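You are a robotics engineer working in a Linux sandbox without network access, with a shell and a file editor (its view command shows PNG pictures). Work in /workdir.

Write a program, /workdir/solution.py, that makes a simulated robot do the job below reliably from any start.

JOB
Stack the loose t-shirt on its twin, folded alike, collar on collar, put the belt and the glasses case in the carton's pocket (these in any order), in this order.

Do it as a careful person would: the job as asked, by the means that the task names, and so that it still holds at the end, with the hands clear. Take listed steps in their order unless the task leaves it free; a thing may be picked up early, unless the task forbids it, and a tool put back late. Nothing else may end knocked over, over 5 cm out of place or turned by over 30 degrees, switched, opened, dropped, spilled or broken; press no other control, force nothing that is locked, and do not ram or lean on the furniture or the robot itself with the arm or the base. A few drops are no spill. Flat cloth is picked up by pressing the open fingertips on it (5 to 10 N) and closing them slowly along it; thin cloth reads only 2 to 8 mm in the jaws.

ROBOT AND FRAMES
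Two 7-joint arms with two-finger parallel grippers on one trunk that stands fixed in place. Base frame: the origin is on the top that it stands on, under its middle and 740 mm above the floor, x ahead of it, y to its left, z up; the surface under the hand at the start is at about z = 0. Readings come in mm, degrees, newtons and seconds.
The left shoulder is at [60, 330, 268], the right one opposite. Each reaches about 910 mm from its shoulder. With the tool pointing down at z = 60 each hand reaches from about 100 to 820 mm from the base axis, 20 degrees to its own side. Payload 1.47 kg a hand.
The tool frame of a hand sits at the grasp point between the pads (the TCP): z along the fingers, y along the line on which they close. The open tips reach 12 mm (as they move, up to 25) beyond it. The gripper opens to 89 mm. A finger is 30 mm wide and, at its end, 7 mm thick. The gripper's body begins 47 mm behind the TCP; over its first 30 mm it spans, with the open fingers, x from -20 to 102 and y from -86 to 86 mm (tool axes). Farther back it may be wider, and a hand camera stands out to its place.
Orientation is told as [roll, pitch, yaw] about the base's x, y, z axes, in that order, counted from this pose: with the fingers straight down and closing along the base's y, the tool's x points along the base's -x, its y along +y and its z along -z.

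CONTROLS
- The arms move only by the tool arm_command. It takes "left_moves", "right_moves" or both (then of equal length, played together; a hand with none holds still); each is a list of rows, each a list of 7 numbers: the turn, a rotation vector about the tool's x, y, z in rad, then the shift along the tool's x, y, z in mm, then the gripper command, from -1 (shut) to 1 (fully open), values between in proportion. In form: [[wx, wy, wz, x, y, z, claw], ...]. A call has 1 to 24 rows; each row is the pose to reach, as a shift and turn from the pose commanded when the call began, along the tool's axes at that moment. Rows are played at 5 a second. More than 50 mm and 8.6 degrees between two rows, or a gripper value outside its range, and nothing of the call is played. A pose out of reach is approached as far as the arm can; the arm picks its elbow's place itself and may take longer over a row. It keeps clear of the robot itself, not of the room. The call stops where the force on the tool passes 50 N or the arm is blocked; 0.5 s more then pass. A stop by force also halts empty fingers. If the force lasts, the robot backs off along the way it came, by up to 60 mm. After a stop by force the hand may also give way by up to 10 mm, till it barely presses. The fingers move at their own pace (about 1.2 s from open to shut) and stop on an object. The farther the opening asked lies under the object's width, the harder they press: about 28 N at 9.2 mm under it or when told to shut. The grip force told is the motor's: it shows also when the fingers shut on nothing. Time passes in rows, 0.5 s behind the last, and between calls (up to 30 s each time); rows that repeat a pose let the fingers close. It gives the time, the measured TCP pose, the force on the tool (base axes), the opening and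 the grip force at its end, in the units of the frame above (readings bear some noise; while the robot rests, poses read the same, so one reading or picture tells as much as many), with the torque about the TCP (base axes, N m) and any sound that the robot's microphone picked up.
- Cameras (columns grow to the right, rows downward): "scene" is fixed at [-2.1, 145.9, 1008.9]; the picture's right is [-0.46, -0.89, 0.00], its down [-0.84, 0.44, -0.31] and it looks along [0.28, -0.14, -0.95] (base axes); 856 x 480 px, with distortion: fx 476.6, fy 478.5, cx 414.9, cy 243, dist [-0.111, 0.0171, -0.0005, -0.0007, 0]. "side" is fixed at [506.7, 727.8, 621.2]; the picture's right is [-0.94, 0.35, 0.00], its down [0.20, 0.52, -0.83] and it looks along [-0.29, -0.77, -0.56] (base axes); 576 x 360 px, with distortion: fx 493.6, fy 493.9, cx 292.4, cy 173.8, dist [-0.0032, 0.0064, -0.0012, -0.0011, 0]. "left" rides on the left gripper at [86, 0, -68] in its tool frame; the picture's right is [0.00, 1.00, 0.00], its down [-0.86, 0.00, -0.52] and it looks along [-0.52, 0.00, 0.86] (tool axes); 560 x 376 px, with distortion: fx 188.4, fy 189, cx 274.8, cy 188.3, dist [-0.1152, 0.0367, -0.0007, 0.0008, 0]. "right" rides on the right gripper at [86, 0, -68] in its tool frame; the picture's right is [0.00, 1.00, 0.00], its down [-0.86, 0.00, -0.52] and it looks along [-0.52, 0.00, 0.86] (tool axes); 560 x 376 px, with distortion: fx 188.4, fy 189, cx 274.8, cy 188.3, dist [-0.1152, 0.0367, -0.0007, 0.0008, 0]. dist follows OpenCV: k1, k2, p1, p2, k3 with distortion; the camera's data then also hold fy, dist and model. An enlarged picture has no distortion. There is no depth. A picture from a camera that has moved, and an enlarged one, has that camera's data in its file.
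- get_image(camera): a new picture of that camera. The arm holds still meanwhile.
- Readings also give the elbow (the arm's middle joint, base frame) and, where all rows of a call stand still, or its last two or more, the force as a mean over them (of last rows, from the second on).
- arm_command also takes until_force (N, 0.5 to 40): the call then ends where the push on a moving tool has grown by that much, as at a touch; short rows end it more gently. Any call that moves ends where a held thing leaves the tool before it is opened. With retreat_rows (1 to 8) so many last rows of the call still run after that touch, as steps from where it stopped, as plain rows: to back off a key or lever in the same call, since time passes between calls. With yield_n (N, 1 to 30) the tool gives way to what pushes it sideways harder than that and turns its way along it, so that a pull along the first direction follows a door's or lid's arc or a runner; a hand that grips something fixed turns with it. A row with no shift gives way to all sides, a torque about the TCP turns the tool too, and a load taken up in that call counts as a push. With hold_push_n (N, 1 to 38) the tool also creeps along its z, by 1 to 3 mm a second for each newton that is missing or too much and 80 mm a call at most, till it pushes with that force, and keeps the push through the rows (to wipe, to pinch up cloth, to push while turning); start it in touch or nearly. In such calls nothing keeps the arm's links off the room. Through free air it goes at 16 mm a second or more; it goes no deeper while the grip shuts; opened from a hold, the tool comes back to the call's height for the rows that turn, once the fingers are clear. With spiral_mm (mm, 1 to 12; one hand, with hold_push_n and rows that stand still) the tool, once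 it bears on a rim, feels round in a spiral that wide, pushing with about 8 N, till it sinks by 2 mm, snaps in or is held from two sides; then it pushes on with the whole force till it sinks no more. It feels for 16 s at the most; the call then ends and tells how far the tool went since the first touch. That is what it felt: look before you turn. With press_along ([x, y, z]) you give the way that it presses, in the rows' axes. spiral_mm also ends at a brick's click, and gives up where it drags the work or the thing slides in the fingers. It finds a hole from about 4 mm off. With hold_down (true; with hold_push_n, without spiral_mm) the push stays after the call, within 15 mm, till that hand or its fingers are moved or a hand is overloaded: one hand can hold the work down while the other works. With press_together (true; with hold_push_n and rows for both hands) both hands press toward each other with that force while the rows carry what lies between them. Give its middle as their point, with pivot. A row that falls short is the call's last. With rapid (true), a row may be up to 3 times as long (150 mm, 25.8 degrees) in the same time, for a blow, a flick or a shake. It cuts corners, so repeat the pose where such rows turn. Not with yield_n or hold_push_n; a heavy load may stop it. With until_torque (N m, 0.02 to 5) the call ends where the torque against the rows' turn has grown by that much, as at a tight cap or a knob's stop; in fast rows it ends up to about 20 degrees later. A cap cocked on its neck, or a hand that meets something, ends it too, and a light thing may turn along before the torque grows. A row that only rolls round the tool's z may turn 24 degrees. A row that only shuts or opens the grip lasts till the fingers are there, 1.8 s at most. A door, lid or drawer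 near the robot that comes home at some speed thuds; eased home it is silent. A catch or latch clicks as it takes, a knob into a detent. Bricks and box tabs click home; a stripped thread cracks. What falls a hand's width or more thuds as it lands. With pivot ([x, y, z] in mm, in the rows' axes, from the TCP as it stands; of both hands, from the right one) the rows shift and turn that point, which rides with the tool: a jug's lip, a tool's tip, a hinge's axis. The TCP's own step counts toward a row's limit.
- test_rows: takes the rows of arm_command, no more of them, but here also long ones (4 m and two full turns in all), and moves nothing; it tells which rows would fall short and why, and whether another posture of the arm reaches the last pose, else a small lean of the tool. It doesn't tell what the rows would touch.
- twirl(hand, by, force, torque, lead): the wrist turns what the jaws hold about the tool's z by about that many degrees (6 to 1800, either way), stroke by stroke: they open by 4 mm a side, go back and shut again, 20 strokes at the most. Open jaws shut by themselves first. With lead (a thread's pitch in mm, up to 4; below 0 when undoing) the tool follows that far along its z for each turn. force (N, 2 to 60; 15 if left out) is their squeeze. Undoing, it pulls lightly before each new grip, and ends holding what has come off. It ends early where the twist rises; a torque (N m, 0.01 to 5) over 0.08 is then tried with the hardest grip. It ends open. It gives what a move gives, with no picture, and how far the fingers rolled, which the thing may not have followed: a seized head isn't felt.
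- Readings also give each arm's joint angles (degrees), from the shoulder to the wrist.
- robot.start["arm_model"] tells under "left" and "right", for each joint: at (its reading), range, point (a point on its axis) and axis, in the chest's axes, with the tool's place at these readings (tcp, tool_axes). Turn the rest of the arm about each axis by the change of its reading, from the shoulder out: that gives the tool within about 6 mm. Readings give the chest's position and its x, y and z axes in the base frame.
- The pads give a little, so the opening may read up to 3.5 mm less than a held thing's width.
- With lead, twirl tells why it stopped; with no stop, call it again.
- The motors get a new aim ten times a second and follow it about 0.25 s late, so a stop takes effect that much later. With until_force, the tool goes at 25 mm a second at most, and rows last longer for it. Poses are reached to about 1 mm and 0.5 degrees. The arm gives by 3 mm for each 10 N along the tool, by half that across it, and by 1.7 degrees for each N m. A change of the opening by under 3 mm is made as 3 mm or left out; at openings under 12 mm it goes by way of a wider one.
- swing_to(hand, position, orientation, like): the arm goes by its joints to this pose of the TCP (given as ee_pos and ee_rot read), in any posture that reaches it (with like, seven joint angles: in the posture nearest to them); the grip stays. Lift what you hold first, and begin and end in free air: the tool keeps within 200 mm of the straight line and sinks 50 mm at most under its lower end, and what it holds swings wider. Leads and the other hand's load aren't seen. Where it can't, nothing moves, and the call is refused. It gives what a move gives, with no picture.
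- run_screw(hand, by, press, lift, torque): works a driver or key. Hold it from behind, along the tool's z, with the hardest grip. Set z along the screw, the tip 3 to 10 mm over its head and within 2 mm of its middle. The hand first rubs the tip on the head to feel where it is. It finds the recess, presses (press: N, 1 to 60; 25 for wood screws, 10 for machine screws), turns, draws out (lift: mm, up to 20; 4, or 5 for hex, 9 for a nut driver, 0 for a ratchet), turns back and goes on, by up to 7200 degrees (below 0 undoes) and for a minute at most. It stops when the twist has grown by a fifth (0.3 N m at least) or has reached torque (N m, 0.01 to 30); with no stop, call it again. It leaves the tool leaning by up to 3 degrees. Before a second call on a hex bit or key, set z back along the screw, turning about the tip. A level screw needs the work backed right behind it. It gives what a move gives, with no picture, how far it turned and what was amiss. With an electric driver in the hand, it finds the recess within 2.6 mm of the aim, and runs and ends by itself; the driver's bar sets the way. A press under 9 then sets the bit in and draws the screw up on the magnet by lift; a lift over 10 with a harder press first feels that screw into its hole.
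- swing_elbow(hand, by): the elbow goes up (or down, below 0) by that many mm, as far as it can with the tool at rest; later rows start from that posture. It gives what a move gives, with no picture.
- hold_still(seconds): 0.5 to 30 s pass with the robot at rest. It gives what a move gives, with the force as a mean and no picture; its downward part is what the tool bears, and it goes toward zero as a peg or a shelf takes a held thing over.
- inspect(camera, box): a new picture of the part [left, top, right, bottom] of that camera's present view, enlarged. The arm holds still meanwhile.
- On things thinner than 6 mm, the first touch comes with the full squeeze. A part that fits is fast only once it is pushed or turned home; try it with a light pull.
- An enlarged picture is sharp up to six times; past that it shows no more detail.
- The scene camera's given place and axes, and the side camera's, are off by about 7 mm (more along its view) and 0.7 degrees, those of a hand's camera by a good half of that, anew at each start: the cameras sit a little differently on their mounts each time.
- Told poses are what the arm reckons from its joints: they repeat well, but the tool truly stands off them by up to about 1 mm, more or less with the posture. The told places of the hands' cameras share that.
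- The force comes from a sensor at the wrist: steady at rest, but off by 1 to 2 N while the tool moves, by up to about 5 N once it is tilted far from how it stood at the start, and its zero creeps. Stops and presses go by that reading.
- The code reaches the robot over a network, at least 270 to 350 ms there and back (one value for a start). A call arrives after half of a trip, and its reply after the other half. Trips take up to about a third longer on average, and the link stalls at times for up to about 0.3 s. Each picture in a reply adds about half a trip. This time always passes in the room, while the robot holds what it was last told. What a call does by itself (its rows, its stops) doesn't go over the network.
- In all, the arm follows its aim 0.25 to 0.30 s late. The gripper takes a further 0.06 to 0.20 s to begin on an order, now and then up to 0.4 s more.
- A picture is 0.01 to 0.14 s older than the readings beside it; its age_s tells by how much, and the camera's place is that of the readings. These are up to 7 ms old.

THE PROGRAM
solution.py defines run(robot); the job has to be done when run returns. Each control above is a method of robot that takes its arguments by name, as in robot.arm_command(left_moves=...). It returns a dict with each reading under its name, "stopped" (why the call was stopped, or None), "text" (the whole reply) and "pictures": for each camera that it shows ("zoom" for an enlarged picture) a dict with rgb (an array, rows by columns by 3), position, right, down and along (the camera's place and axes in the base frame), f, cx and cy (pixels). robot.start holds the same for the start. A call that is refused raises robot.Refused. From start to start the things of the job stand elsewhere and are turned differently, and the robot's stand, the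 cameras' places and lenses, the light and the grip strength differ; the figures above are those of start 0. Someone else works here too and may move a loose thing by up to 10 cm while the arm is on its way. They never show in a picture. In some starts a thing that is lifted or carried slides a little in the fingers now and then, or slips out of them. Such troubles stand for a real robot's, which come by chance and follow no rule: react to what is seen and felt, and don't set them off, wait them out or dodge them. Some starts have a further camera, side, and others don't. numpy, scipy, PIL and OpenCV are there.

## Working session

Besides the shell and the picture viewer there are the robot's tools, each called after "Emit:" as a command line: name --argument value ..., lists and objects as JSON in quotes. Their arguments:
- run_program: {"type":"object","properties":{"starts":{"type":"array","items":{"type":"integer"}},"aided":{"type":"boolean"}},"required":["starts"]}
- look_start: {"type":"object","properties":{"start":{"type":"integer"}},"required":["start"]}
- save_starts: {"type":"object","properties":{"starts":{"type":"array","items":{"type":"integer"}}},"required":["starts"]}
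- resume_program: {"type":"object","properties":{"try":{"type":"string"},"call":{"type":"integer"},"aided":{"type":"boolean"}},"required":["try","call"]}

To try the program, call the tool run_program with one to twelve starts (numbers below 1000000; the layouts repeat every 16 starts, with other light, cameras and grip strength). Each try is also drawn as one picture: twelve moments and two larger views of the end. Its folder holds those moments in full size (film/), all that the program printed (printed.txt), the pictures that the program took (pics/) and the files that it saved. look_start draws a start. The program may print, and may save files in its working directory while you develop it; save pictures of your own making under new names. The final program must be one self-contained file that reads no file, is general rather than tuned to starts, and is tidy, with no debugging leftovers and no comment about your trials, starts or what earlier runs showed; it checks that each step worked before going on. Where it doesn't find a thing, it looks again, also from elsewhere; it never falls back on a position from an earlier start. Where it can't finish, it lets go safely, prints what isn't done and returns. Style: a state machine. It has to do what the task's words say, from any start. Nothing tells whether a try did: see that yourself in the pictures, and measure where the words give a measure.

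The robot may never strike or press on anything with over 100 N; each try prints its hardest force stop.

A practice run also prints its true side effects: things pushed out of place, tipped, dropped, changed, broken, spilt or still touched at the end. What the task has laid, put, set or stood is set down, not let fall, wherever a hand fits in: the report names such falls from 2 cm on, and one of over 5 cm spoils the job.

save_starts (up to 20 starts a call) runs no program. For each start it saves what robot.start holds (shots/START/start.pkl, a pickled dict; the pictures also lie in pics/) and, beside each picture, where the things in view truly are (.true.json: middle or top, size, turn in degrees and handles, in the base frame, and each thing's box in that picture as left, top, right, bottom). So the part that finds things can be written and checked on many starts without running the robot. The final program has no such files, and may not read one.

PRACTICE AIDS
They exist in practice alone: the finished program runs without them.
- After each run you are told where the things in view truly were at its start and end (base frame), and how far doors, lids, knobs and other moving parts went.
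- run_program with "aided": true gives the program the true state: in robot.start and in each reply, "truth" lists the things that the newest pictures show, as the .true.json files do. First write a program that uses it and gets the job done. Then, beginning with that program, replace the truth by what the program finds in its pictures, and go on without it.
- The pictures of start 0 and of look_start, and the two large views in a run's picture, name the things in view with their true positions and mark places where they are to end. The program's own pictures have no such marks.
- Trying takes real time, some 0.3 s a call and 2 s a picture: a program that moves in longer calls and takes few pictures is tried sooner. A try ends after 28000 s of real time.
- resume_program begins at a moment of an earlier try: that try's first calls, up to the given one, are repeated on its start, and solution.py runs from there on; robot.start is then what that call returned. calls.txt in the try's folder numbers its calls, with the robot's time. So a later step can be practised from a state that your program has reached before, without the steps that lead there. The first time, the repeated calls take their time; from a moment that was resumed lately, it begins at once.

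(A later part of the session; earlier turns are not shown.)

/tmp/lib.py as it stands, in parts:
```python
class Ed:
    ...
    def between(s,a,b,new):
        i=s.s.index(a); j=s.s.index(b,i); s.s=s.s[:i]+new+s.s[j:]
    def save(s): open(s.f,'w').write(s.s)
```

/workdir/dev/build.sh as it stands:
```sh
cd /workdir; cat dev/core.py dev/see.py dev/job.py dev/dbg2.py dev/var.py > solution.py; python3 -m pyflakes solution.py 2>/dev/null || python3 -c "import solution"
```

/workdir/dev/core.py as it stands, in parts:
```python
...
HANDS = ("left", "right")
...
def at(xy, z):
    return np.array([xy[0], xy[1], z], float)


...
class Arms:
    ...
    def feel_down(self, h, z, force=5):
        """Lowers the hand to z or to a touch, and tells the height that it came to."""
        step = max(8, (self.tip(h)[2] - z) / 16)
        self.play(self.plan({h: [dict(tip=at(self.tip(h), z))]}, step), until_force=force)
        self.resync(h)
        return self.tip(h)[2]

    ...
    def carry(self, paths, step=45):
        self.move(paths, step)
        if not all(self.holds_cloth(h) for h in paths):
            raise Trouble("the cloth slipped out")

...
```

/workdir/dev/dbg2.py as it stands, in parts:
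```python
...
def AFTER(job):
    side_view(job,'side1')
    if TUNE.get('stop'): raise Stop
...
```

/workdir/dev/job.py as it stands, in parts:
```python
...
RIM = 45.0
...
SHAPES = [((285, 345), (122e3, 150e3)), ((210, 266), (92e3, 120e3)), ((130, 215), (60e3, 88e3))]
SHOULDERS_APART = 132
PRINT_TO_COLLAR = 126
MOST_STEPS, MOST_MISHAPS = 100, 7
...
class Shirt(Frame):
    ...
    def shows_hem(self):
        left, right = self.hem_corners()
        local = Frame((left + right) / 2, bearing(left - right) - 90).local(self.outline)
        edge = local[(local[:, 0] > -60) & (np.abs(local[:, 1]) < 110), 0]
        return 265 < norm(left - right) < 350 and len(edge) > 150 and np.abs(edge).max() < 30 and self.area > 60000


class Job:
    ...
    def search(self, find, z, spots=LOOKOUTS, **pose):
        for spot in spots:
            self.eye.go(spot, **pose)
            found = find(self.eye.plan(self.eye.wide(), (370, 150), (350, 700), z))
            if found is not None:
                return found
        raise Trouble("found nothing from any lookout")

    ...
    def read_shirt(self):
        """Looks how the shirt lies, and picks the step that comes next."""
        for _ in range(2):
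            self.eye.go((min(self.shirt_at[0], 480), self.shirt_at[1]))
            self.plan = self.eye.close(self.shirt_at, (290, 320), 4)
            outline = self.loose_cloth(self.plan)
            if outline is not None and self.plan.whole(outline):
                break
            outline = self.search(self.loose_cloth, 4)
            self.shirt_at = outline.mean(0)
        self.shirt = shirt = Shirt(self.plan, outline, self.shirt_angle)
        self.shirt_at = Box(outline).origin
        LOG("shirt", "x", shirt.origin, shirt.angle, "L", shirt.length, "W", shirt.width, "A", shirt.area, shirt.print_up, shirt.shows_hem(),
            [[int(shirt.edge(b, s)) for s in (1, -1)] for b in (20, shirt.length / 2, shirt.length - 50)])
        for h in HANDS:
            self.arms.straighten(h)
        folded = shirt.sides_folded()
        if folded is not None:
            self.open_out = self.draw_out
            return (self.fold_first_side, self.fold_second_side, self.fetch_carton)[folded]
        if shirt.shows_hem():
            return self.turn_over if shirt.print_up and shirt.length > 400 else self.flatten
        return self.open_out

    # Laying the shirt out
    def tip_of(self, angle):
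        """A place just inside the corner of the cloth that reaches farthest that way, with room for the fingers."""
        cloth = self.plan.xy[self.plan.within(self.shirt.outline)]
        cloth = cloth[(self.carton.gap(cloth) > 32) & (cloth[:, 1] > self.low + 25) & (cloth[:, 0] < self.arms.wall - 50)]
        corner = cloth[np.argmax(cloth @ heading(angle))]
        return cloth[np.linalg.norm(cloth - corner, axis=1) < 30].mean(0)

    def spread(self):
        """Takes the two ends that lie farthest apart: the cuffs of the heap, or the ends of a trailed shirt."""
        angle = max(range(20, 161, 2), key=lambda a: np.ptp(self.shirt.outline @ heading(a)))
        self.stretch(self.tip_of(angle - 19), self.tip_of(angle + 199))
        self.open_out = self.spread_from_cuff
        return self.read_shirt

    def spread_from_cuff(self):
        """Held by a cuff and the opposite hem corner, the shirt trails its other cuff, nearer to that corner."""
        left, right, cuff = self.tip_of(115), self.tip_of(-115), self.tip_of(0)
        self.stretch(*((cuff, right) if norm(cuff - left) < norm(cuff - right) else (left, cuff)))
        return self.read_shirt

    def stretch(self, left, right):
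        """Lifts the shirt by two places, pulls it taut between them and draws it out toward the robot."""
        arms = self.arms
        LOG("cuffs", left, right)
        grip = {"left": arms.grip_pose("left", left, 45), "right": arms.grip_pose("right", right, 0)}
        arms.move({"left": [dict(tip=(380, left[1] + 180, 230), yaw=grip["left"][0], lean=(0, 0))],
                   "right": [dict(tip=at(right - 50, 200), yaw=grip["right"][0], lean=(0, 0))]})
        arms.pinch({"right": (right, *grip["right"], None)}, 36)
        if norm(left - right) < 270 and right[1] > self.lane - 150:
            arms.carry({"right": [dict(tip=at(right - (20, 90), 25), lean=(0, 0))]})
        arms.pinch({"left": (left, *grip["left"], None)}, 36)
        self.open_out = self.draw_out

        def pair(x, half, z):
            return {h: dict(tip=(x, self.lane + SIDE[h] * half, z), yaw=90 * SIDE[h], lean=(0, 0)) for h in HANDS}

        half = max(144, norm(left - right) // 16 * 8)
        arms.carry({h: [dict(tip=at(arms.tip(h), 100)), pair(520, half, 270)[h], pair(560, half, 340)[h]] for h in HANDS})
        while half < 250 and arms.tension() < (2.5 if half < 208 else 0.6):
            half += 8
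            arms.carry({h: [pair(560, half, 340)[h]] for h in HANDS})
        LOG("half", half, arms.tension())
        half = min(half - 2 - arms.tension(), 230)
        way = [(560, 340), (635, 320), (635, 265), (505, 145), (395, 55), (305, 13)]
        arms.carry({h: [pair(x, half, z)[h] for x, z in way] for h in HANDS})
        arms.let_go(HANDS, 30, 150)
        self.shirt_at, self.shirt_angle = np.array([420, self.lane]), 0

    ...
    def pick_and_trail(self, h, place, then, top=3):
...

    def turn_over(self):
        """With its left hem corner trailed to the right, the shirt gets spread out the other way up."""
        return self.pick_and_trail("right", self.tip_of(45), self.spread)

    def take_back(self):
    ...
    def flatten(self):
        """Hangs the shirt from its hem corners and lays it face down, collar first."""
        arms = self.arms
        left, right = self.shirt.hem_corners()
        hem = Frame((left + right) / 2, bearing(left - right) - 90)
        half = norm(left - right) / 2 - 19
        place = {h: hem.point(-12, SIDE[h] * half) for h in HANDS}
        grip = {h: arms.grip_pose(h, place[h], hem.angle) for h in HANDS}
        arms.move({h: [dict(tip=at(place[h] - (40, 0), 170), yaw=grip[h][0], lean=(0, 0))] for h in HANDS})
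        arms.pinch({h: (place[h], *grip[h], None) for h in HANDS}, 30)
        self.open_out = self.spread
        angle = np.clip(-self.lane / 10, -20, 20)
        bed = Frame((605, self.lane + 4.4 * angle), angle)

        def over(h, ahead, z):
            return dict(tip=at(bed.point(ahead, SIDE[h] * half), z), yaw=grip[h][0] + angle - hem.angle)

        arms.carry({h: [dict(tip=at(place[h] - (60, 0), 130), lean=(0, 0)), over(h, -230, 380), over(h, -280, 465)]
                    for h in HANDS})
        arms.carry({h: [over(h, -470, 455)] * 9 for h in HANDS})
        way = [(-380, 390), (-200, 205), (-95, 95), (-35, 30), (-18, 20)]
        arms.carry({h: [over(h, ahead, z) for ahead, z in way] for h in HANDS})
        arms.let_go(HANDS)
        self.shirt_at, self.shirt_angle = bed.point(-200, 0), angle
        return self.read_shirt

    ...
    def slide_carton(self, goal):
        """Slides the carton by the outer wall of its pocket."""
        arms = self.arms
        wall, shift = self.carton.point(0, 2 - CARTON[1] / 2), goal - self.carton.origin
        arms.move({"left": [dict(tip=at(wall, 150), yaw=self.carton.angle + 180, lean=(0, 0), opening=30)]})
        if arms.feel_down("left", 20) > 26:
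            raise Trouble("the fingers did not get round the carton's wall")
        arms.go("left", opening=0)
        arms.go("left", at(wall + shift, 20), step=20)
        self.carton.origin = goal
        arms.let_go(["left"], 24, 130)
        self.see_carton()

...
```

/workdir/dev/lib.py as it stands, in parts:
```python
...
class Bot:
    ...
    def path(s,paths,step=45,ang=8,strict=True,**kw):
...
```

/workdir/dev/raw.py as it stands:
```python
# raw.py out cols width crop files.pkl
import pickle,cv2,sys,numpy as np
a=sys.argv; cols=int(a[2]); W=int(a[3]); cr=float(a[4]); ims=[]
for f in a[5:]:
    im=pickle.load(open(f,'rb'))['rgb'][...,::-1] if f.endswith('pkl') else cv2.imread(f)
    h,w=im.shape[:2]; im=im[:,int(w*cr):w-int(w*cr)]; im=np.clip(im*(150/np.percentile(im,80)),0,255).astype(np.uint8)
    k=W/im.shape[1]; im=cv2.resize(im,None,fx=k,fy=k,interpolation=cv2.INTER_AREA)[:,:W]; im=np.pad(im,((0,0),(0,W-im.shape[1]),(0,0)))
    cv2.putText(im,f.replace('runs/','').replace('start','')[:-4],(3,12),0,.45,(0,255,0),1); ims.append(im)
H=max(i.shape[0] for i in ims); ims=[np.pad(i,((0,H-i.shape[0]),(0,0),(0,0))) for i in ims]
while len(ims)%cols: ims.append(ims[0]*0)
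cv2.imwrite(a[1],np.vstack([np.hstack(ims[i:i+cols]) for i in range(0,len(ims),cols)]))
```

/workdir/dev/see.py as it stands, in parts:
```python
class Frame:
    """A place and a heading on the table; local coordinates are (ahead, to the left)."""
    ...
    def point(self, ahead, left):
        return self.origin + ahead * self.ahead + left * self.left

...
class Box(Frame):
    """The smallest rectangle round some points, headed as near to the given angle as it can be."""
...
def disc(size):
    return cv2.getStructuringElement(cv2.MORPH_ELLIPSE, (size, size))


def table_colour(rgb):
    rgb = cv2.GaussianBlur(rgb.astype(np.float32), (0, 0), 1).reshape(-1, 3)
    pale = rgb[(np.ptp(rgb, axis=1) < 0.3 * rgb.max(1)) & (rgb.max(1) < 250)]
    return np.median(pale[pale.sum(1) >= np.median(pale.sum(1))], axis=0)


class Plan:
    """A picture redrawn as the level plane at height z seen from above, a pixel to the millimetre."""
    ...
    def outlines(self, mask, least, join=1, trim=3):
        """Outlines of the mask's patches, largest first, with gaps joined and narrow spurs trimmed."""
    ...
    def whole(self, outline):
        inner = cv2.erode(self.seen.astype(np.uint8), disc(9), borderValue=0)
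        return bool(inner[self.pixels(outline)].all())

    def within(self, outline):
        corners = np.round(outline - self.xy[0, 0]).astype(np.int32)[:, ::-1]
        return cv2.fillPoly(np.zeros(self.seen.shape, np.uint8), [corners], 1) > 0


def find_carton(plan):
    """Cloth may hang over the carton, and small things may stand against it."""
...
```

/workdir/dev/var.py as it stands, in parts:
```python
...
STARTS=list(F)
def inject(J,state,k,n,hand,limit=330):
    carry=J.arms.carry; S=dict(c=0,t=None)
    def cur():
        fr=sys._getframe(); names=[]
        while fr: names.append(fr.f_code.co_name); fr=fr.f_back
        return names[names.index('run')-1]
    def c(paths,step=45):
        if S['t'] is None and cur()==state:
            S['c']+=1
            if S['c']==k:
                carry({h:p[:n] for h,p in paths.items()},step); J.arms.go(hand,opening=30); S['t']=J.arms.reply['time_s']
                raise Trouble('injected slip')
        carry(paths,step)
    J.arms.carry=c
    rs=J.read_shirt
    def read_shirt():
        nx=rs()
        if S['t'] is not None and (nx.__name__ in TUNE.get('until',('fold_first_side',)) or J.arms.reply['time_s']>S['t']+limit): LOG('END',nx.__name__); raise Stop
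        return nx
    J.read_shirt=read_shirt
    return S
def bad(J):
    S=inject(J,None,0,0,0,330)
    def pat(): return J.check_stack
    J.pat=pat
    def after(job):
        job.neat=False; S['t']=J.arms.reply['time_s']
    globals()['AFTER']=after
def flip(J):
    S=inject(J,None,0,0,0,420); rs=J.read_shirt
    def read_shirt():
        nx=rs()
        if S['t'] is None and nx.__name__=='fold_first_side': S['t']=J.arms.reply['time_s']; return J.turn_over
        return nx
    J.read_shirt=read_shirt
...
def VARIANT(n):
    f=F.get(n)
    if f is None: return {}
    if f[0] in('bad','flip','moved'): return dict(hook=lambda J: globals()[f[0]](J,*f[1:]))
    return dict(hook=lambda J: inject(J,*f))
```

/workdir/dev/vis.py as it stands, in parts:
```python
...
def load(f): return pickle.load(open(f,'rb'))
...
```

View /tmp/c.png

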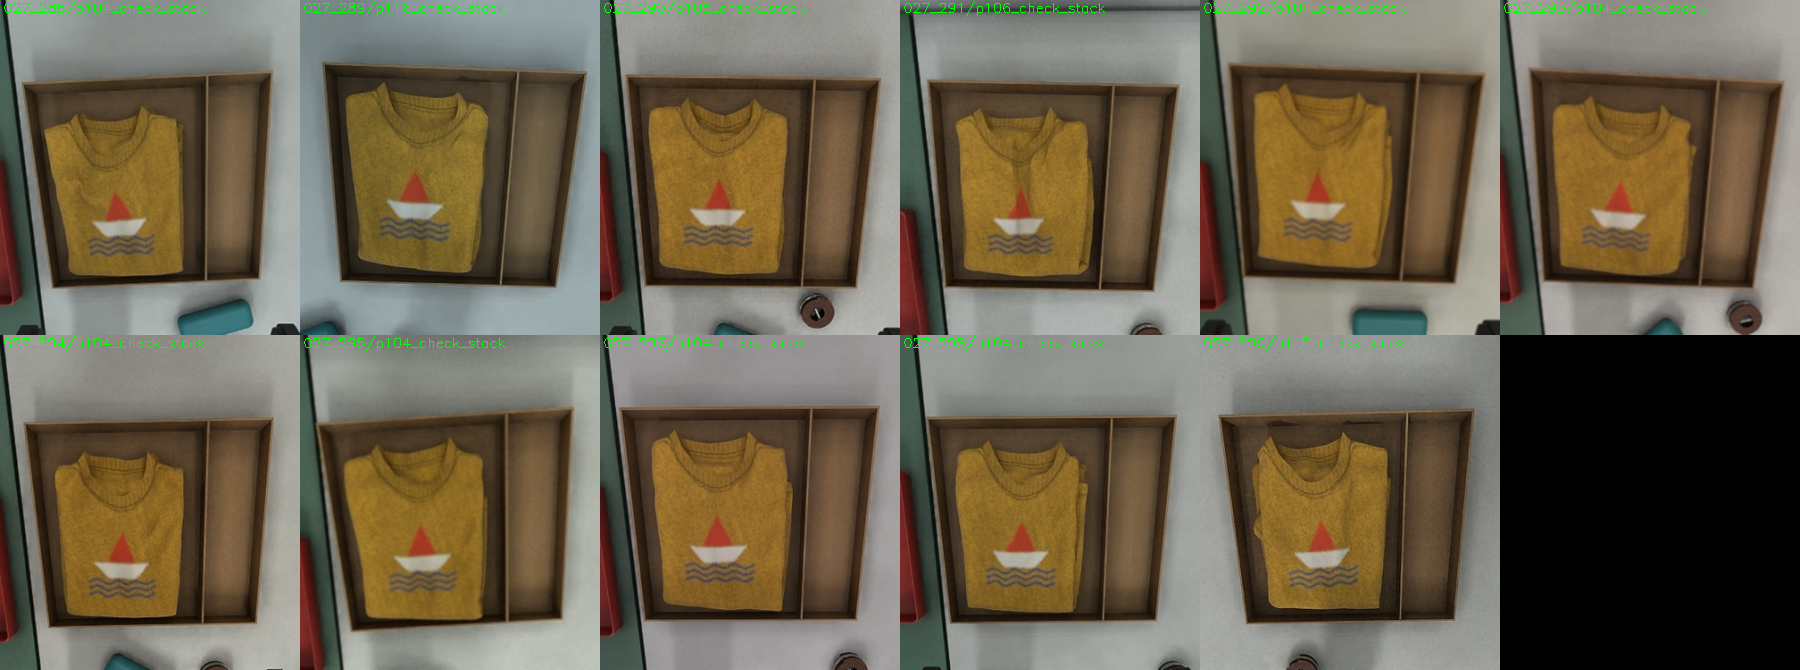

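```bash
cd /workdir; d=runs/029_start329; python3 dev/raw.py /tmp/b.png 4 450 0.05 $d/p060_read_shirt.pkl $d/p070_read_shirt.pkl $d/p080_check_landing.pkl $d/p081_check_landing.pkl; for f in runs/027_start*/log.txt runs/028_start31[35]/log.txt runs/029_start{331,335,344}/log.txt; do grep -A4 "== lift_strip" $f | tail -2 | sed 's/ j\[[^]]*\]//g' | tr '\n' ' '; echo; done; ls $d/film; cat $d/calls.txt | sed -n 74,90p | cut -c1-150
```

```text
67 arm_c t=172 l[225,-21,36] F[0,0,0] o56.2 r[228,-153,36] F[0,0,0] o56.2 68 push t=176 l[254,-23,29] F[0,-2,10] o6.8 r[258,-150,29] F[-4,0,13] o6.5 
79 arm_c t=206 l[222,65,37] F[0,0,0] o56.4 r[222,-66,37] F[0,0,0] o55.9 80 push t=210 l[252,63,29] F[-2,-1,10] o7.3 r[250,-64,29] F[0,0,7] o6.8 
68 arm_c t=182 l[222,-11,36] F[1,0,0] o56.3 r[225,-142,36] F[0,0,0] o56.3 69 push t=186 l[250,-13,29] F[-1,-1,9] o5.9 r[254,-140,29] F[-1,0,9] o6.4 
69 arm_c t=179 l[225,-16,37] F[0,0,0] o56.0 r[230,-146,36] F[0,0,0] o55.7 70 push t=182 l[253,-17,28] F[-2,-1,10] o7.2 r[259,-143,29] F[-1,0,10] o6.1 
67 arm_c t=178 l[225,-9,36] F[0,0,0] o55.9 r[228,-140,35] F[0,0,0] o56.2 68 push t=182 l[255,-10,29] F[2,0,11] o10.4 r[258,-137,29] F[-2,0,10] o7.8 
67 arm_c t=173 l[227,-18,36] F[0,0,0] o55.6 r[232,-150,36] F[0,0,0] o56.0 68 push t=176 l[256,-19,29] F[-3,0,10] o7.3 r[261,-147,29] F[-1,0,10] o7.3 
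67 arm_c t=180 l[220,-20,36] F[0,0,0] o56.4 r[223,-151,36] F[1,0,0] o56.0 68 push t=184 l[249,-22,30] F[-1,0,11] o8.0 r[253,-149,29] F[-2,1,9] o6.4 
67 arm_c t=174 l[223,-22,36] F[0,0,0] o56.4 r[230,-154,36] F[0,0,0] o56.4 68 push t=177 l[253,-24,29] F[-2,0,11] o6.5 r[260,-151,29] F[-1,1,8] o6.0 

67 arm_c t=173 l[226,-7,37] F[0,0,0] o55.5 r[228,-139,36] F[1,0,1] o55.5 68 push t=176 l[254,-9,29] F[-2,-1,8] o6.8 r[259,-136,28] F[-1,0,11] o6.8 
67 arm_c t=165 l[230,-9,36] F[0,0,0] o56.0 r[235,-140,36] F[0,0,0] o55.7 68 push t=169 l[260,-11,29] F[0,-1,12] o7.3 r[265,-138,29] F[0,0,9] o5.9 
78 arm_c t=204 l[226,96,36] F[0,0,0] o56.0 r[224,-37,36] F[0,0,0] o56.4 79 push t=207 l[254,93,29] F[-2,-1,9] o6.8 r[253,-34,28] F[-4,-1,15] o6.0 
67 arm_c t=179 l[224,-12,35] F[0,0,0] o56.5 r[233,-144,36] F[0,0,0] o55.4 68 push t=183 l[254,-13,29] F[-1,-1,9] o6.8 r[262,-141,29] F[-2,0,8] o6.8 

86 arm_c t=210 l[234,100,36] F[0,0,0] o56.4 r[230,-31,36] F[0,0,0] o56.4 87 push t=213 l[264,97,29] F[-1,0,13] o7.3 r[260,-29,28] F[-3,0,12] o6.5 
101 arm_c t=246 l[230,-12,36] F[0,0,0] o56.5 r[234,-144,36] F[0,0,0] o56.0 102 push t=249 l[258,-12,29] F[0,0,7] o7.2 r[264,-141,29] F[0,1,9] o6.0 
87 arm_c t=215 l[234,104,36] F[0,0,0] o55.5 r[230,-28,36] F[0,0,0] o55.5 88 push t=219 l[263,101,29] F[0,-1,10] o6.5 r[258,-27,30] F[-2,1,7] o5.6 
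00_0s.png
01_19s.png
02_45s.png
03_74s.png
04_103s.png
05_125s.png
06_159s.png
07_195s.png
08_247s.png
09_291s.png
10_360s.png
11_432s.png
74 184.5 s swing_to
75 186.9 s arm_command
76 190.5 s arm_command
77 195.1 s arm_command
78 200.7 s arm_command
79 204.8 s arm_command
80 205.2 s inspect
81 205.6 s inspect
82 209.9 s arm_command
83 213.6 s arm_command
84 215.4 s arm_command
85 218.1 s arm_command
86 220.3 s arm_command
87 224.4 s arm_command
88 224.8 s inspect
89 226.1 s arm_command
90 226.4 s inspect
```

View /tmp/b.png

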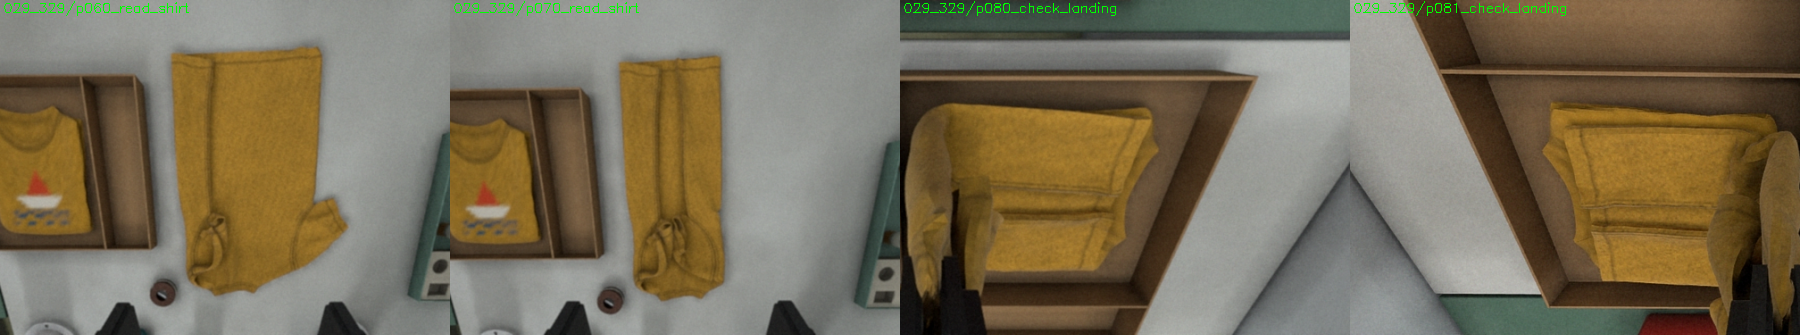

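```bash
cd /workdir; python3 - <<'E'
import re,glob
for d in sorted(glob.glob('runs/02[789]_start*')):
    L=open(d+'/log.txt').read().split('\n'); out=[]
    for i,l in enumerate(L):
        if l.startswith('== flatten'):
            m=re.search(r'L (\d+).* W (\d+).* A (\d+)',L[i-1]); nx=[x for x in L[i:] if x.startswith(('shirt','TROUBLE'))][:1]
            n=re.search(r'L (\d+).* W (\d+).* A (\d+)',nx[0]) if nx else None
            out.append('%sx%s %dk>%s'%(m[1],m[2],int(m[3])/1000,'%sx%s'%(n[1],n[2]) if n else 'T'))
    print(d[5:],*out[:4],sep=' | ')
E
cat > /tmp/t.py <<'E'
import sys,pickle,numpy as np,cv2
sys.path.insert(0,'/workdir'); import solution as S
def plan(f,half=(215,235),z=45):
    p=pickle.load(open(f,'rb'))
    H,W=p['rgb'].shape[:2]; r=p['along']+p['right']*(W/2-p['cx'])/p['f']+p['down']*(H/2-p['cy'])/p['f']; t=(45-p['position'][2])/r[2]; c=(p['position']+t*r)[:2]
    return S.Plan(dict(p,position=p['position']-S.at(S.Frame((0,0),p['yaw']).point(*p['bias'][:2]),p['bias'][2])),p['white'],c,half,z)
if __name__=='__main__':
    P=plan('runs/029_start344/p101_return_carton.pkl')
    im=np.zeros(P.card.shape+(3,),np.uint8); im[P.card]=(0,0,255); im[P.shirt]+=np.array((0,255,0),np.uint8); cv2.imwrite('/tmp/b.png',im[::-1,::-1])
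E
python3 /tmp/t.py
```

```text
027_start288 | 279x387 85k>431x321Traceback (most recent call last):
  File "<stdin>", line 8, in <module>
TypeError: 'NoneType' object is not subscriptable
```

View /tmp/b.png

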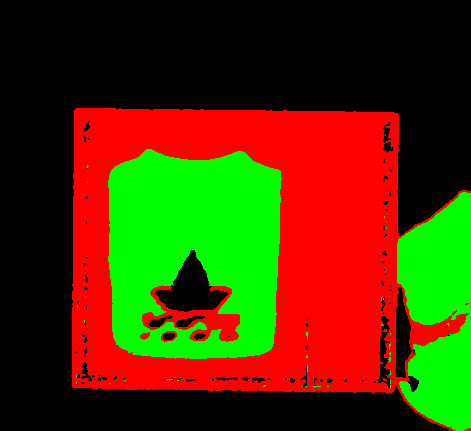

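```bash
cd /workdir; python3 - <<'E'
import re,glob
for d in sorted(glob.glob('runs/02[789]_start*')):
    L=[l for l in open(d+'/log.txt').read().split('\n') if l.startswith(('shirt','TROUBLE','== flatten'))]; out=[]
    for i,l in enumerate(L):
        if l.startswith('== flatten'):
            m=re.search(r'L (\d+).* W (\d+).* A (\d+)',L[i-1]); nx=L[i+1:i+2]
            n=re.search(r'L (\d+).* W (\d+).* A (\d+)',nx[0]) if nx else None
            out.append('%sx%s %dk>%s'%(m[1],m[2],int(m[3])/1000,'%sx%s'%(n[1],n[2]) if n else 'T'))
    print(d[5:8],d[-3:],*out[:4],sep='|')
E
cat > /tmp/t2.py <<'E'
import sys,glob; sys.path.insert(0,'/tmp'); from t import *
from multiprocessing import Pool
def new(plan):
    fringe = cv2.dilate(plan.shirt.astype(np.uint8), S.disc(7)) > 0
    for outline in plan.outlines(plan.card | plan.shirt, 60000, join=5, trim=61):
        card = plan.card & (cv2.dilate(plan.within(outline).astype(np.uint8), S.disc(5)) > 0)
        for mask in card, card & ~fringe:
            parts = plan.outlines(mask, 1500, trim=9)
            if parts:
                box = S.Box(np.vstack(parts))
                if np.abs(box.size - S.CARTON).max() < 30 and plan.whole(box.outline):
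                    return box
def new2(plan):
    cloth = cv2.morphologyEx(plan.shirt.astype(np.uint8), cv2.MORPH_OPEN, S.disc(9))
    bare = plan.card & (cv2.dilate(cloth, S.disc(9)) == 0)
    for outline in plan.outlines(plan.card | plan.shirt, 60000, join=5, trim=61):
        parts = plan.outlines(bare & (cv2.dilate(plan.within(outline).astype(np.uint8), S.disc(5)) > 0), 1500, trim=9)
        if parts:
            box = S.Box(np.vstack(parts))
            if np.abs(box.size - S.CARTON).max() < 30 and plan.whole(box.outline):
                return box
def f(p):
    P=plan(p); a=S.find_carton(P); b=new2(P)
    if a is None or b is None: return p,a is None,None if b is None else (b.size.round(),b.origin.round(),round(b.angle))
    d=max(np.abs(a.origin-b.origin).max(),np.abs(a.size-b.size).max(),abs(a.angle-b.angle)*3)
    if d>1.5: return p,a.size.round(),b.size.round(),(a.origin-b.origin).round(1),round(a.angle-b.angle,1)
fs=[p for p in glob.glob('runs/02[4789]_start*/p*.pkl') if any(k in p for k in('calibrate','fetch','check_stack','check_pocket','return_c')) and pickle.load(open(p,'rb'))['rgb'].shape[1]!=560]
print(len(fs))
R=[r for r in Pool(4).map(f,sorted(fs)) if r]
print(len(R))
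for r in R[:25]: print(*r)
E
python3 /tmp/t2.py
```

```text
027|288|279x387 85k>431x321
027|289|288x376 85k>431x321
027|290|278x362 85k>430x317
027|291|285x383 82k>425x318
027|292|278x393 83k>429x320
027|293|288x382 84k>429x318
027|294|277x408 86k>433x321
027|295|286x378 84k>428x315
027|296|277x384 84k>T
027|297|277x383 85k>427x323
027|298|283x385 84k>425x329
027|299|273x362 88k>432x322
028|304|290x390 86k>T|309x320 100k>422x336
028|305|282x370 85k>T|336x329 97k>409x348
028|306|292x374 86k>T|317x321 103k>426x331
028|307|279x339 92k>420x319
028|308
028|309|289x375 86k>425x338
028|310|272x395 78k>428x321|315x326 99k>413x330
028|311|280x392 81k>429x320|297x313 95k>424x313
028|312|279x380 86k>T|329x333 104k>424x335
028|313|276x392 84k>432x323
028|315|301x322 99k>408x339
028|328|287x385 85k>433x323
029|323|297x319 94k>430x320
029|324|250x417 69k>419x312
029|326|270x424 81k>431x321|352x325 96k>421x322
029|329|283x363 86k>428x318|305x312 92k>421x324
029|330|274x388 84k>427x317|255x411 72k>349x380|349x380 100k>348x360|322x326 105k>412x317
029|331|278x398 83k>425x322|304x385 98k>292x400|307x313 96k>389x318|389x318 121k>378x324
029|332|273x410 88k>428x320
0
0Traceback (most recent call last):
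  File "<stdin>", line 8, in <module>
TypeError: 'NoneType' object is not subscriptable
```

```bash
cd /workdir; sed -i "s/pickle.load(open(p,'rb'))\['rgb'\].shape\[1\]!=560/'dist' not in pickle.load(open(p,'rb'))/" /tmp/t2.py; time python3 /tmp/t2.py
```

```text
295
20
runs/024_start273/p072_fetch_carton.pkl [281. 328.] [281. 325.] [-0.1 -1.7] 0.0
runs/024_start273/p076_fetch_carton.pkl [281. 328.] [281. 325.] [-0.  -1.5] 0.0
runs/027_start299/p071_fetch_carton.pkl [281. 329.] [281. 325.] [ 0.1 -2.1] 0.0
runs/027_start299/p075_fetch_carton.pkl [281. 329.] [281. 325.] [ 0.2 -2.2] 0.2
runs/029_start331/p079_fetch_carton.pkl [281. 328.] [281. 325.] [-0.  -1.5] 0.1
runs/029_start331/p083_fetch_carton.pkl [281. 329.] [281. 326.] [ 0.  -1.7] 0.0
runs/029_start344/p101_return_carton.pkl True (array([281., 325.]), array([425., 306.]), -1)
runs/029_start344/p111_return_carton.pkl True (array([281., 328.]), array([425., 304.]), -1)
runs/029_start344/p122_return_carton.pkl True (array([281., 326.]), array([425., 305.]), -1)
runs/029_start344/p132_return_carton.pkl True (array([281., 326.]), array([425., 305.]), -1)
runs/029_start344/p143_return_carton.pkl True (array([282., 325.]), array([425., 305.]), -1)
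runs/029_start344/p153_return_carton.pkl True (array([281., 325.]), array([425., 306.]), -1)
runs/029_start344/p164_return_carton.pkl True (array([281., 326.]), array([425., 306.]), -1)
runs/029_start344/p170_return_carton.pkl True (array([281., 325.]), array([425., 306.]), -1)
runs/029_start344/p181_return_carton.pkl True (array([281., 327.]), array([425., 305.]), -1)
runs/029_start344/p191_return_carton.pkl True (array([281., 326.]), array([425., 306.]), -1)
runs/029_start344/p202_return_carton.pkl True (array([281., 326.]), array([425., 305.]), -1)
runs/029_start344/p212_return_carton.pkl True (array([281., 325.]), array([425., 306.]), -1)
runs/029_start344/p223_return_carton.pkl True (array([281., 326.]), array([425., 305.]), -1)
runs/029_start344/p233_return_carton.pkl True (array([281., 325.]), array([425., 305.]), -1)
real	0m21.864s
user	0m40.227s
sys	0m1.955s
```

```bash
cd /workdir; cp dev/job.py dev/job_029.py; python3 - <<'E'
import sys; sys.path.insert(0,'dev'); from edlib import Ed
e=Ed('dev/see.py')
e.rep('''    for outline in plan.outlines(plan.card | plan.shirt, 60000, join=5, trim=61):
        card = plan.card & (cv2.dilate(plan.within(outline).astype(np.uint8), disc(5)) > 0)
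        parts = plan.outlines(card, 1500, trim=9)
''','''    bare = plan.card & ~grown(cv2.morphologyEx(plan.shirt.astype(np.uint8), cv2.MORPH_OPEN, disc(9)), 9)
    for outline in plan.outlines(plan.card | plan.shirt, 60000, join=5, trim=61):
        parts = plan.outlines(bare & grown(plan.within(outline), 5), 1500, trim=9)
''')
e.rep('''def table_colour(rgb):''','''def grown(mask, size):
    return cv2.dilate(mask.astype(np.uint8), disc(size)) > 0


def table_colour(rgb):''')
e.save()
e=Ed('dev/job.py')
e.rep("self.area > 60000","self.area > 74000")
e.rep('''        if shirt.shows_hem():
            return self.turn_over if shirt.print_up and shirt.length > 400 else self.flatten
        return self.open_out
''','''        return self.flatten if shirt.shows_hem() and self.open_out != self.lay_again else self.open_out
''')
e.rep('''    def turn_over(self):
        """With its left hem corner trailed to the right, the shirt gets spread out the other way up."""
        return self.pick_and_trail("right", self.tip_of(45), self.spread)
''','''    def lay_again(self):
        """A hem that is tucked under falls free when the shirt hangs from its sleeves."""
        if self.shirt.print_up:
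            return self.turn_over
        self.stretch(self.tip_of(self.shirt.angle + 112), self.tip_of(self.shirt.angle - 112))
        return self.read_shirt

    def turn_over(self):
        """With its left hem corner trailed to the right, the shirt gets spread out the other way up."""
        return self.pick_and_trail("right", self.tip_of(45), self.spread)
''')
e.rep('''        self.shirt_at, self.shirt_angle = bed.point(-200, 0), angle
''','''        self.shirt_at, self.shirt_angle, self.open_out = bed.point(-200, 0), angle, self.lay_again
''')
e.rep('''        if arms.feel_down("left", 20) > 26:
''','''        z = arms.feel_down("left", 20)
        if z > RIM - 10:
''')
e.rep('at(wall + shift, 20), step=20','at(wall + shift, z), step=20')
e.save()
E
grep -n "open_out" dev/job.py; grep -h "^half" runs/029_start{330,331,337}/log.txt | tr '\n' ';'; grep -A12 "== spread_from_cuff" runs/029_start337/log.txt | sed 's/ j\[[^]]*\]//g' | cut -c1-150
```

```text
154:        self.open_out = self.spread
244:            self.open_out = self.draw_out
246:        return self.flatten if shirt.shows_hem() and self.open_out != self.lay_again else self.open_out
261:        self.open_out = self.spread_from_cuff
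281:        self.open_out = self.draw_out
316:        self.open_out, self.laid = then, False
351:        self.open_out = self.spread
364:        self.shirt_at, self.shirt_angle, self.open_out = bed.point(-200, 0), angle, self.lay_again
half 208 1.2;half 208.0 3.1;half 216.0 2.0;half 208.0 1.0;half 208.0 3.2;half 208 1.2;half 184.0 4.2;half 224.0 0.8;half 208.0 1.0;half 208 1.0;half 224.0 0.6;half 208.0 2.3;== spread_from_cuff
cuffs [298.3, 235.3] [561.6, -39.1]
78 arm_c t=205 l[380,415,258] F[0,0,0] o88.3 r[512,-90,227] F[0,0,0] o30.4
79 arm_c t=208 r[562,-39,37] F[0,0,0] o36.3
80 push t=214 r[563,-37,27] F[-2,0,7] o3.7
81 arm_c t=217 l[298,235,37] F[0,0,0] o36.3
82 push t=226 l[300,235,28] F[0,1,8] o7.1
83 arm_c t=230 l[560,192,368] F[0,0,0] o6.8 r[560,-175,366] F[0,0,0] o3.7
84 arm_c t=231 l[560,200,368] F[0,0,0] o6.8 r[560,-183,365] F[0,0,0] o3.7
85 arm_c t=232 l[560,208,368] F[0,-1,0] o6.8 r[559,-191,365] F[0,1,0] o3.7
86 arm_c t=234 l[560,216,369] F[0,-2,0] o6.8 r[560,-198,366] F[0,2,0] o3.7
half 208.0 2.3
87 arm_c t=238 l[305,212,42] F[0,-1,0] o6.8 r[304,-195,38] F[0,1,0] o3.7
```

```bash
cd /workdir; python3 - <<'E'
import sys; sys.path.insert(0,'dev'); from edlib import Ed
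e=Ed('dev/job.py')
e.rep('''SHOULDERS_APART = 132
''','''SHORT_HANG = [(560, 340), (635, 320), (635, 265), (505, 145), (395, 55), (305, 13)]
LONG_HANG = [(560, 405), (635, 390), (505, 245), (395, 122), (292, 13)]
SHOULDERS_APART = 132
''')
e.rep("self.tip_of(angle + 199))","self.tip_of(angle + 199), SHORT_HANG)")
e.rep("else (left, cuff)))","else (left, cuff)), LONG_HANG)")
e.rep("self.tip_of(self.shirt.angle - 112))","self.tip_of(self.shirt.angle - 112), LONG_HANG)")
e.rep('''    def stretch(self, left, right):
        """Lifts the shirt by two places, pulls it taut between them and draws it out toward the robot."""''','''    def stretch(self, left, right, way):
        """Lifts the shirt by two places, pulls it taut between them and lays it down along way, points of (x, z)."""''')
e.rep("def pair(x, half, z):","def pair(x, z):")
e.rep("pair(520, half, 270)[h], pair(560, half, 340)[h]]","pair(520, 270)[h], pair(*way[0])[h]]")
e.rep("[pair(560, half, 340)[h]]","[pair(*way[0])[h]]")
e.rep('''        way = [(560, 340), (635, 320), (635, 265), (505, 145), (395, 55), (305, 13)]
        arms.carry({h: [pair(x, half, z)[h] for x, z in way] for h in HANDS})''','''        arms.carry({h: [pair(*point)[h] for point in way] for h in HANDS})''')
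e.save()
s=open('dev/var.py').read()
s='''F={360:('land_strip',2,4,'right'),354:('flip',),357:('bad',)}
STARTS=[352,353,354,355,356,357,358,360,361,363,365,366]
'''+s[s.index('def inject'):]
s=s.replace("S=inject(J,None,0,0,0,420); rs","S=inject(J,None,0,0,0,560); rs")
open('dev/var.py','w').write(s)
E
sed -n '/def stretch/,/def trail/p' dev/job.py; sh dev/build.sh; cat dev/mock2.py | head -60; python3 dev/mock2.py 352 2>&1 | tail -5
```

```text
    def stretch(self, left, right, way):
        """Lifts the shirt by two places, pulls it taut between them and lays it down along way, points of (x, z)."""
        arms = self.arms
        LOG("cuffs", left, right)
        grip = {"left": arms.grip_pose("left", left, 45), "right": arms.grip_pose("right", right, 0)}
        arms.move({"left": [dict(tip=(380, left[1] + 180, 230), yaw=grip["left"][0], lean=(0, 0))],
                   "right": [dict(tip=at(right - 50, 200), yaw=grip["right"][0], lean=(0, 0))]})
        arms.pinch({"right": (right, *grip["right"], None)}, 36)
        if norm(left - right) < 270 and right[1] > self.lane - 150:
            arms.carry({"right": [dict(tip=at(right - (20, 90), 25), lean=(0, 0))]})
        arms.pinch({"left": (left, *grip["left"], None)}, 36)
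        self.open_out = self.draw_out

        def pair(x, z):
            return {h: dict(tip=(x, self.lane + SIDE[h] * half, z), yaw=90 * SIDE[h], lean=(0, 0)) for h in HANDS}

        half = max(144, norm(left - right) // 16 * 8)
        arms.carry({h: [dict(tip=at(arms.tip(h), 100)), pair(520, 270)[h], pair(*way[0])[h]] for h in HANDS})
        while half < 250 and arms.tension() < (2.5 if half < 208 else 0.6):
            half += 8
            arms.carry({h: [pair(*way[0])[h]] for h in HANDS})
        LOG("half", half, arms.tension())
        half = min(half - 2 - arms.tension(), 230)
        arms.carry({h: [pair(*point)[h] for point in way] for h in HANDS})
        arms.let_go(HANDS, 30, 150)
        self.shirt_at, self.shirt_angle = np.array([420, self.lane]), 0

    def trail(self, h):
import sys,os,pickle,numpy as np,cv2
from scipy.spatial.transform import Rotation as R
n=int(sys.argv[1]); os.makedirs('/tmp/m/x_start%d'%n,exist_ok=True); os.chdir('/tmp/m/x_start%d'%n); open('log.txt','w')
sys.path.insert(0,'/workdir'); import solution as S
D=np.diag([-1.,1,-1]); off=300 if n%16 in(8,11) else 0
def rect(c,a,l,w): F=S.Frame(c,a); return [F.point(i*l/2,j*w/2) for i,j in((1,1),(1,-1),(-1,-1),(-1,1))]
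class M:
    class Refused(Exception): pass
    def __init__(s):
        s.start=pickle.load(open('/workdir/shots/%d/start.pkl'%(n%16),'rb'))
        s.r={k:v for k,v in s.start.items() if k not in('pictures','truth','arm_model')}; s.r['text']=''; s.r['stopped']=None
        s.shirt=[np.array(p)+(500,-100+off) for p in[(90,-80),(80,50),(-30,110),(-85,70),(-80,-60)]]; s.C=np.array([440.,230+off]); s.case=((200,150+off),20); s.belt=(100,160+off); s.done=set(); s.job=None
    def state(s):
        f=sys._getframe(); N=[]
        while f:
            N.append(f.f_code.co_name)
            if f.f_code.co_name=='run' and 'self' in f.f_locals: s.job=f.f_locals['self']
            f=f.f_back
        return N
    def arm_command(s,**kw):
        N=s.state(); j=s.job
        for h in('left','right'):
            m=kw.get(h+'_moves')
            if not m: continue
            m=np.array(m); assert len(m)<=24
            z=np.vstack([np.zeros(7),m]); assert np.linalg.norm(np.diff(z[:,3:6],axis=0),axis=1).max()<50
            A=R.from_euler('xyz',s.r[h+'_ee_rot'],degrees=True).as_matrix()@D
            s.r[h+'_ee_pos']=(np.array(s.r[h+'_ee_pos'])+A@m[-1,3:6]-(A[:,2]*kw.get('hold_push_n',0)*0)).tolist()
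            s.r[h+'_ee_rot']=R.from_matrix(A@R.from_rotvec(m[-1,:3]).as_matrix()@D).as_euler('xyz',degrees=True).tolist()
            s.r[h+'_opening']=round(max(52 if 'grasp' in N or 'stow' in N else 3,(m[-1,6]+1)*44.4),1); s.r[h+'_contact_force']=[0,-1 if h=='left' else 1,0]
        def sh(c,a,l,r,L=435): F=S.Frame(c,a); s.shirt=[F.point(*p) for p in[(0,l),(0,-r),(-270,-r),(-290,-r-(40 if r>150 else 0)),(-400,-r-(40 if r>150 else 0)),(-L,-50),(-L,50),(-400,l+(40 if l>150 else 0)),(-290,l+(40 if l>150 else 0)),(-270,l)]]
        if 'spread' in N: s.shirt=[np.array(p)+(0,j.lane) for p in[(580,150),(530,-160),(350,-170),(290,-220),(310,230),(360,180)]]
        if 'flatten' in N: a=np.clip(-j.lane/10,-20,20); sh((600,j.lane+4.4*a),a,159,159)
        if 'fold_first_side' in N: sh((635,j.line),0,*[95,159][::j.side])
        if 'fold_second_side' in N: sh((635,j.line),0,92,90)
        if 'fold_in_half' in N: s.shirt=rect((535,j.line),0,200,182); s.sail=(500,j.line)
        if 'land_strip' in N: s.shirt=None
        if 'slide_carton' in N and 'let_go' in N: s.C=np.array(s.r['left_ee_pos'][:2])+(0,160)
        if 'stow' in N:
            if j.kind.name=='belt': s.belt=s.C+(-68,-119)
            else: s.case=(s.C+(62,-119),0)
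        s.r['time_s']+=len(kw.get('right_moves') or kw.get('left_moves'))*.2+.9
        return dict(s.r)
    def test_rows(s,**k): return dict(text='every row is in reach')
    def swing_to(s,hand,position,orientation,like=None):
        s.r[hand+'_ee_pos']=position; s.r[hand+'_ee_rot']=orientation; return dict(s.r)
    def hold_still(s,**k): return dict(s.r)
    def draw(s,f,W,H,h='left'):
        A=R.from_euler('xyz',s.r[h+'_ee_rot'],degrees=True).as_matrix()@D; ax=S.CAMERA_AXES@A.T
        c=dict(position=np.array(s.r[h+'_ee_pos'])+A@S.CAMERA_AT,right=ax[0],down=ax[1],along=ax[2],f=f,cx=W/2,cy=H/2)
        im=np.full((H,W,3),150,np.uint8)
        def poly(P,z,col): cv2.fillPoly(im,[(S.project(c,[S.at(p,z) for p in P])*16).astype(np.int32)],col,shift=4)
        poly(rect(s.C,0,281,324),45,(100,77,56)); poly(rect(s.C+(0,42),0,219,181),20,(140,100,33)); poly(rect((340,-565+off),0,316,190),25,(55,68,62))
        if s.shirt is not None: poly(s.shirt,4,(140,100,33))
        poly(rect(s.C+(-20,42),0,30,30),20,(170,45,30)); s.shirt is not None and hasattr(s,'sail') and poly(rect(s.sail,0,30,30),20,(170,45,30))
        poly(rect(*s.case,125,50),22,(55,100,106)); poly([np.array(s.belt)+27*S.heading(a) for a in range(0,360,20)],15,(70,54,49))
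        return dict(c,rgb=im)
    def inspect(s,camera,box): assert box[2]>box[0] and box[3]>box[1]; return dict(s.r,pictures={'zoom':s.draw(400,1190,800,camera)})
    def get_image(s,camera): return dict(s.r,pictures={camera:s.draw(188,560,376)})
S.Arms.arrived=lambda s,h:True
TROUBLE Trouble('found nothing from any lookout')
TROUBLE Trouble('found nothing from any lookout')
222 swing t=392 l[380,440,325] F[0,-1,0] o88.0 j[66,-21,-37,122,-13,76,-146] 
== finish
```

```bash
cd /workdir; python3 - <<'E'
import sys; sys.path.insert(0,'dev'); from edlib import Ed
e=Ed('dev/var.py')
e.between('def bad(J):','def flip','''def bad(J):
    old=AFTER
    def after(job):
        if not job.visits['take_back']: job.neat=False
        else: old(job)
    globals()['AFTER']=after
''')
e.rep("    return dict(hook=lambda J: inject(J,*f))","    return dict(hook=lambda J: inject(J,*f,limit=900),until=())")
e.save()
E
sh dev/build.sh; python3 dev/mock2.py 360 2>&1 | tail -2
```

```text
== finish
```

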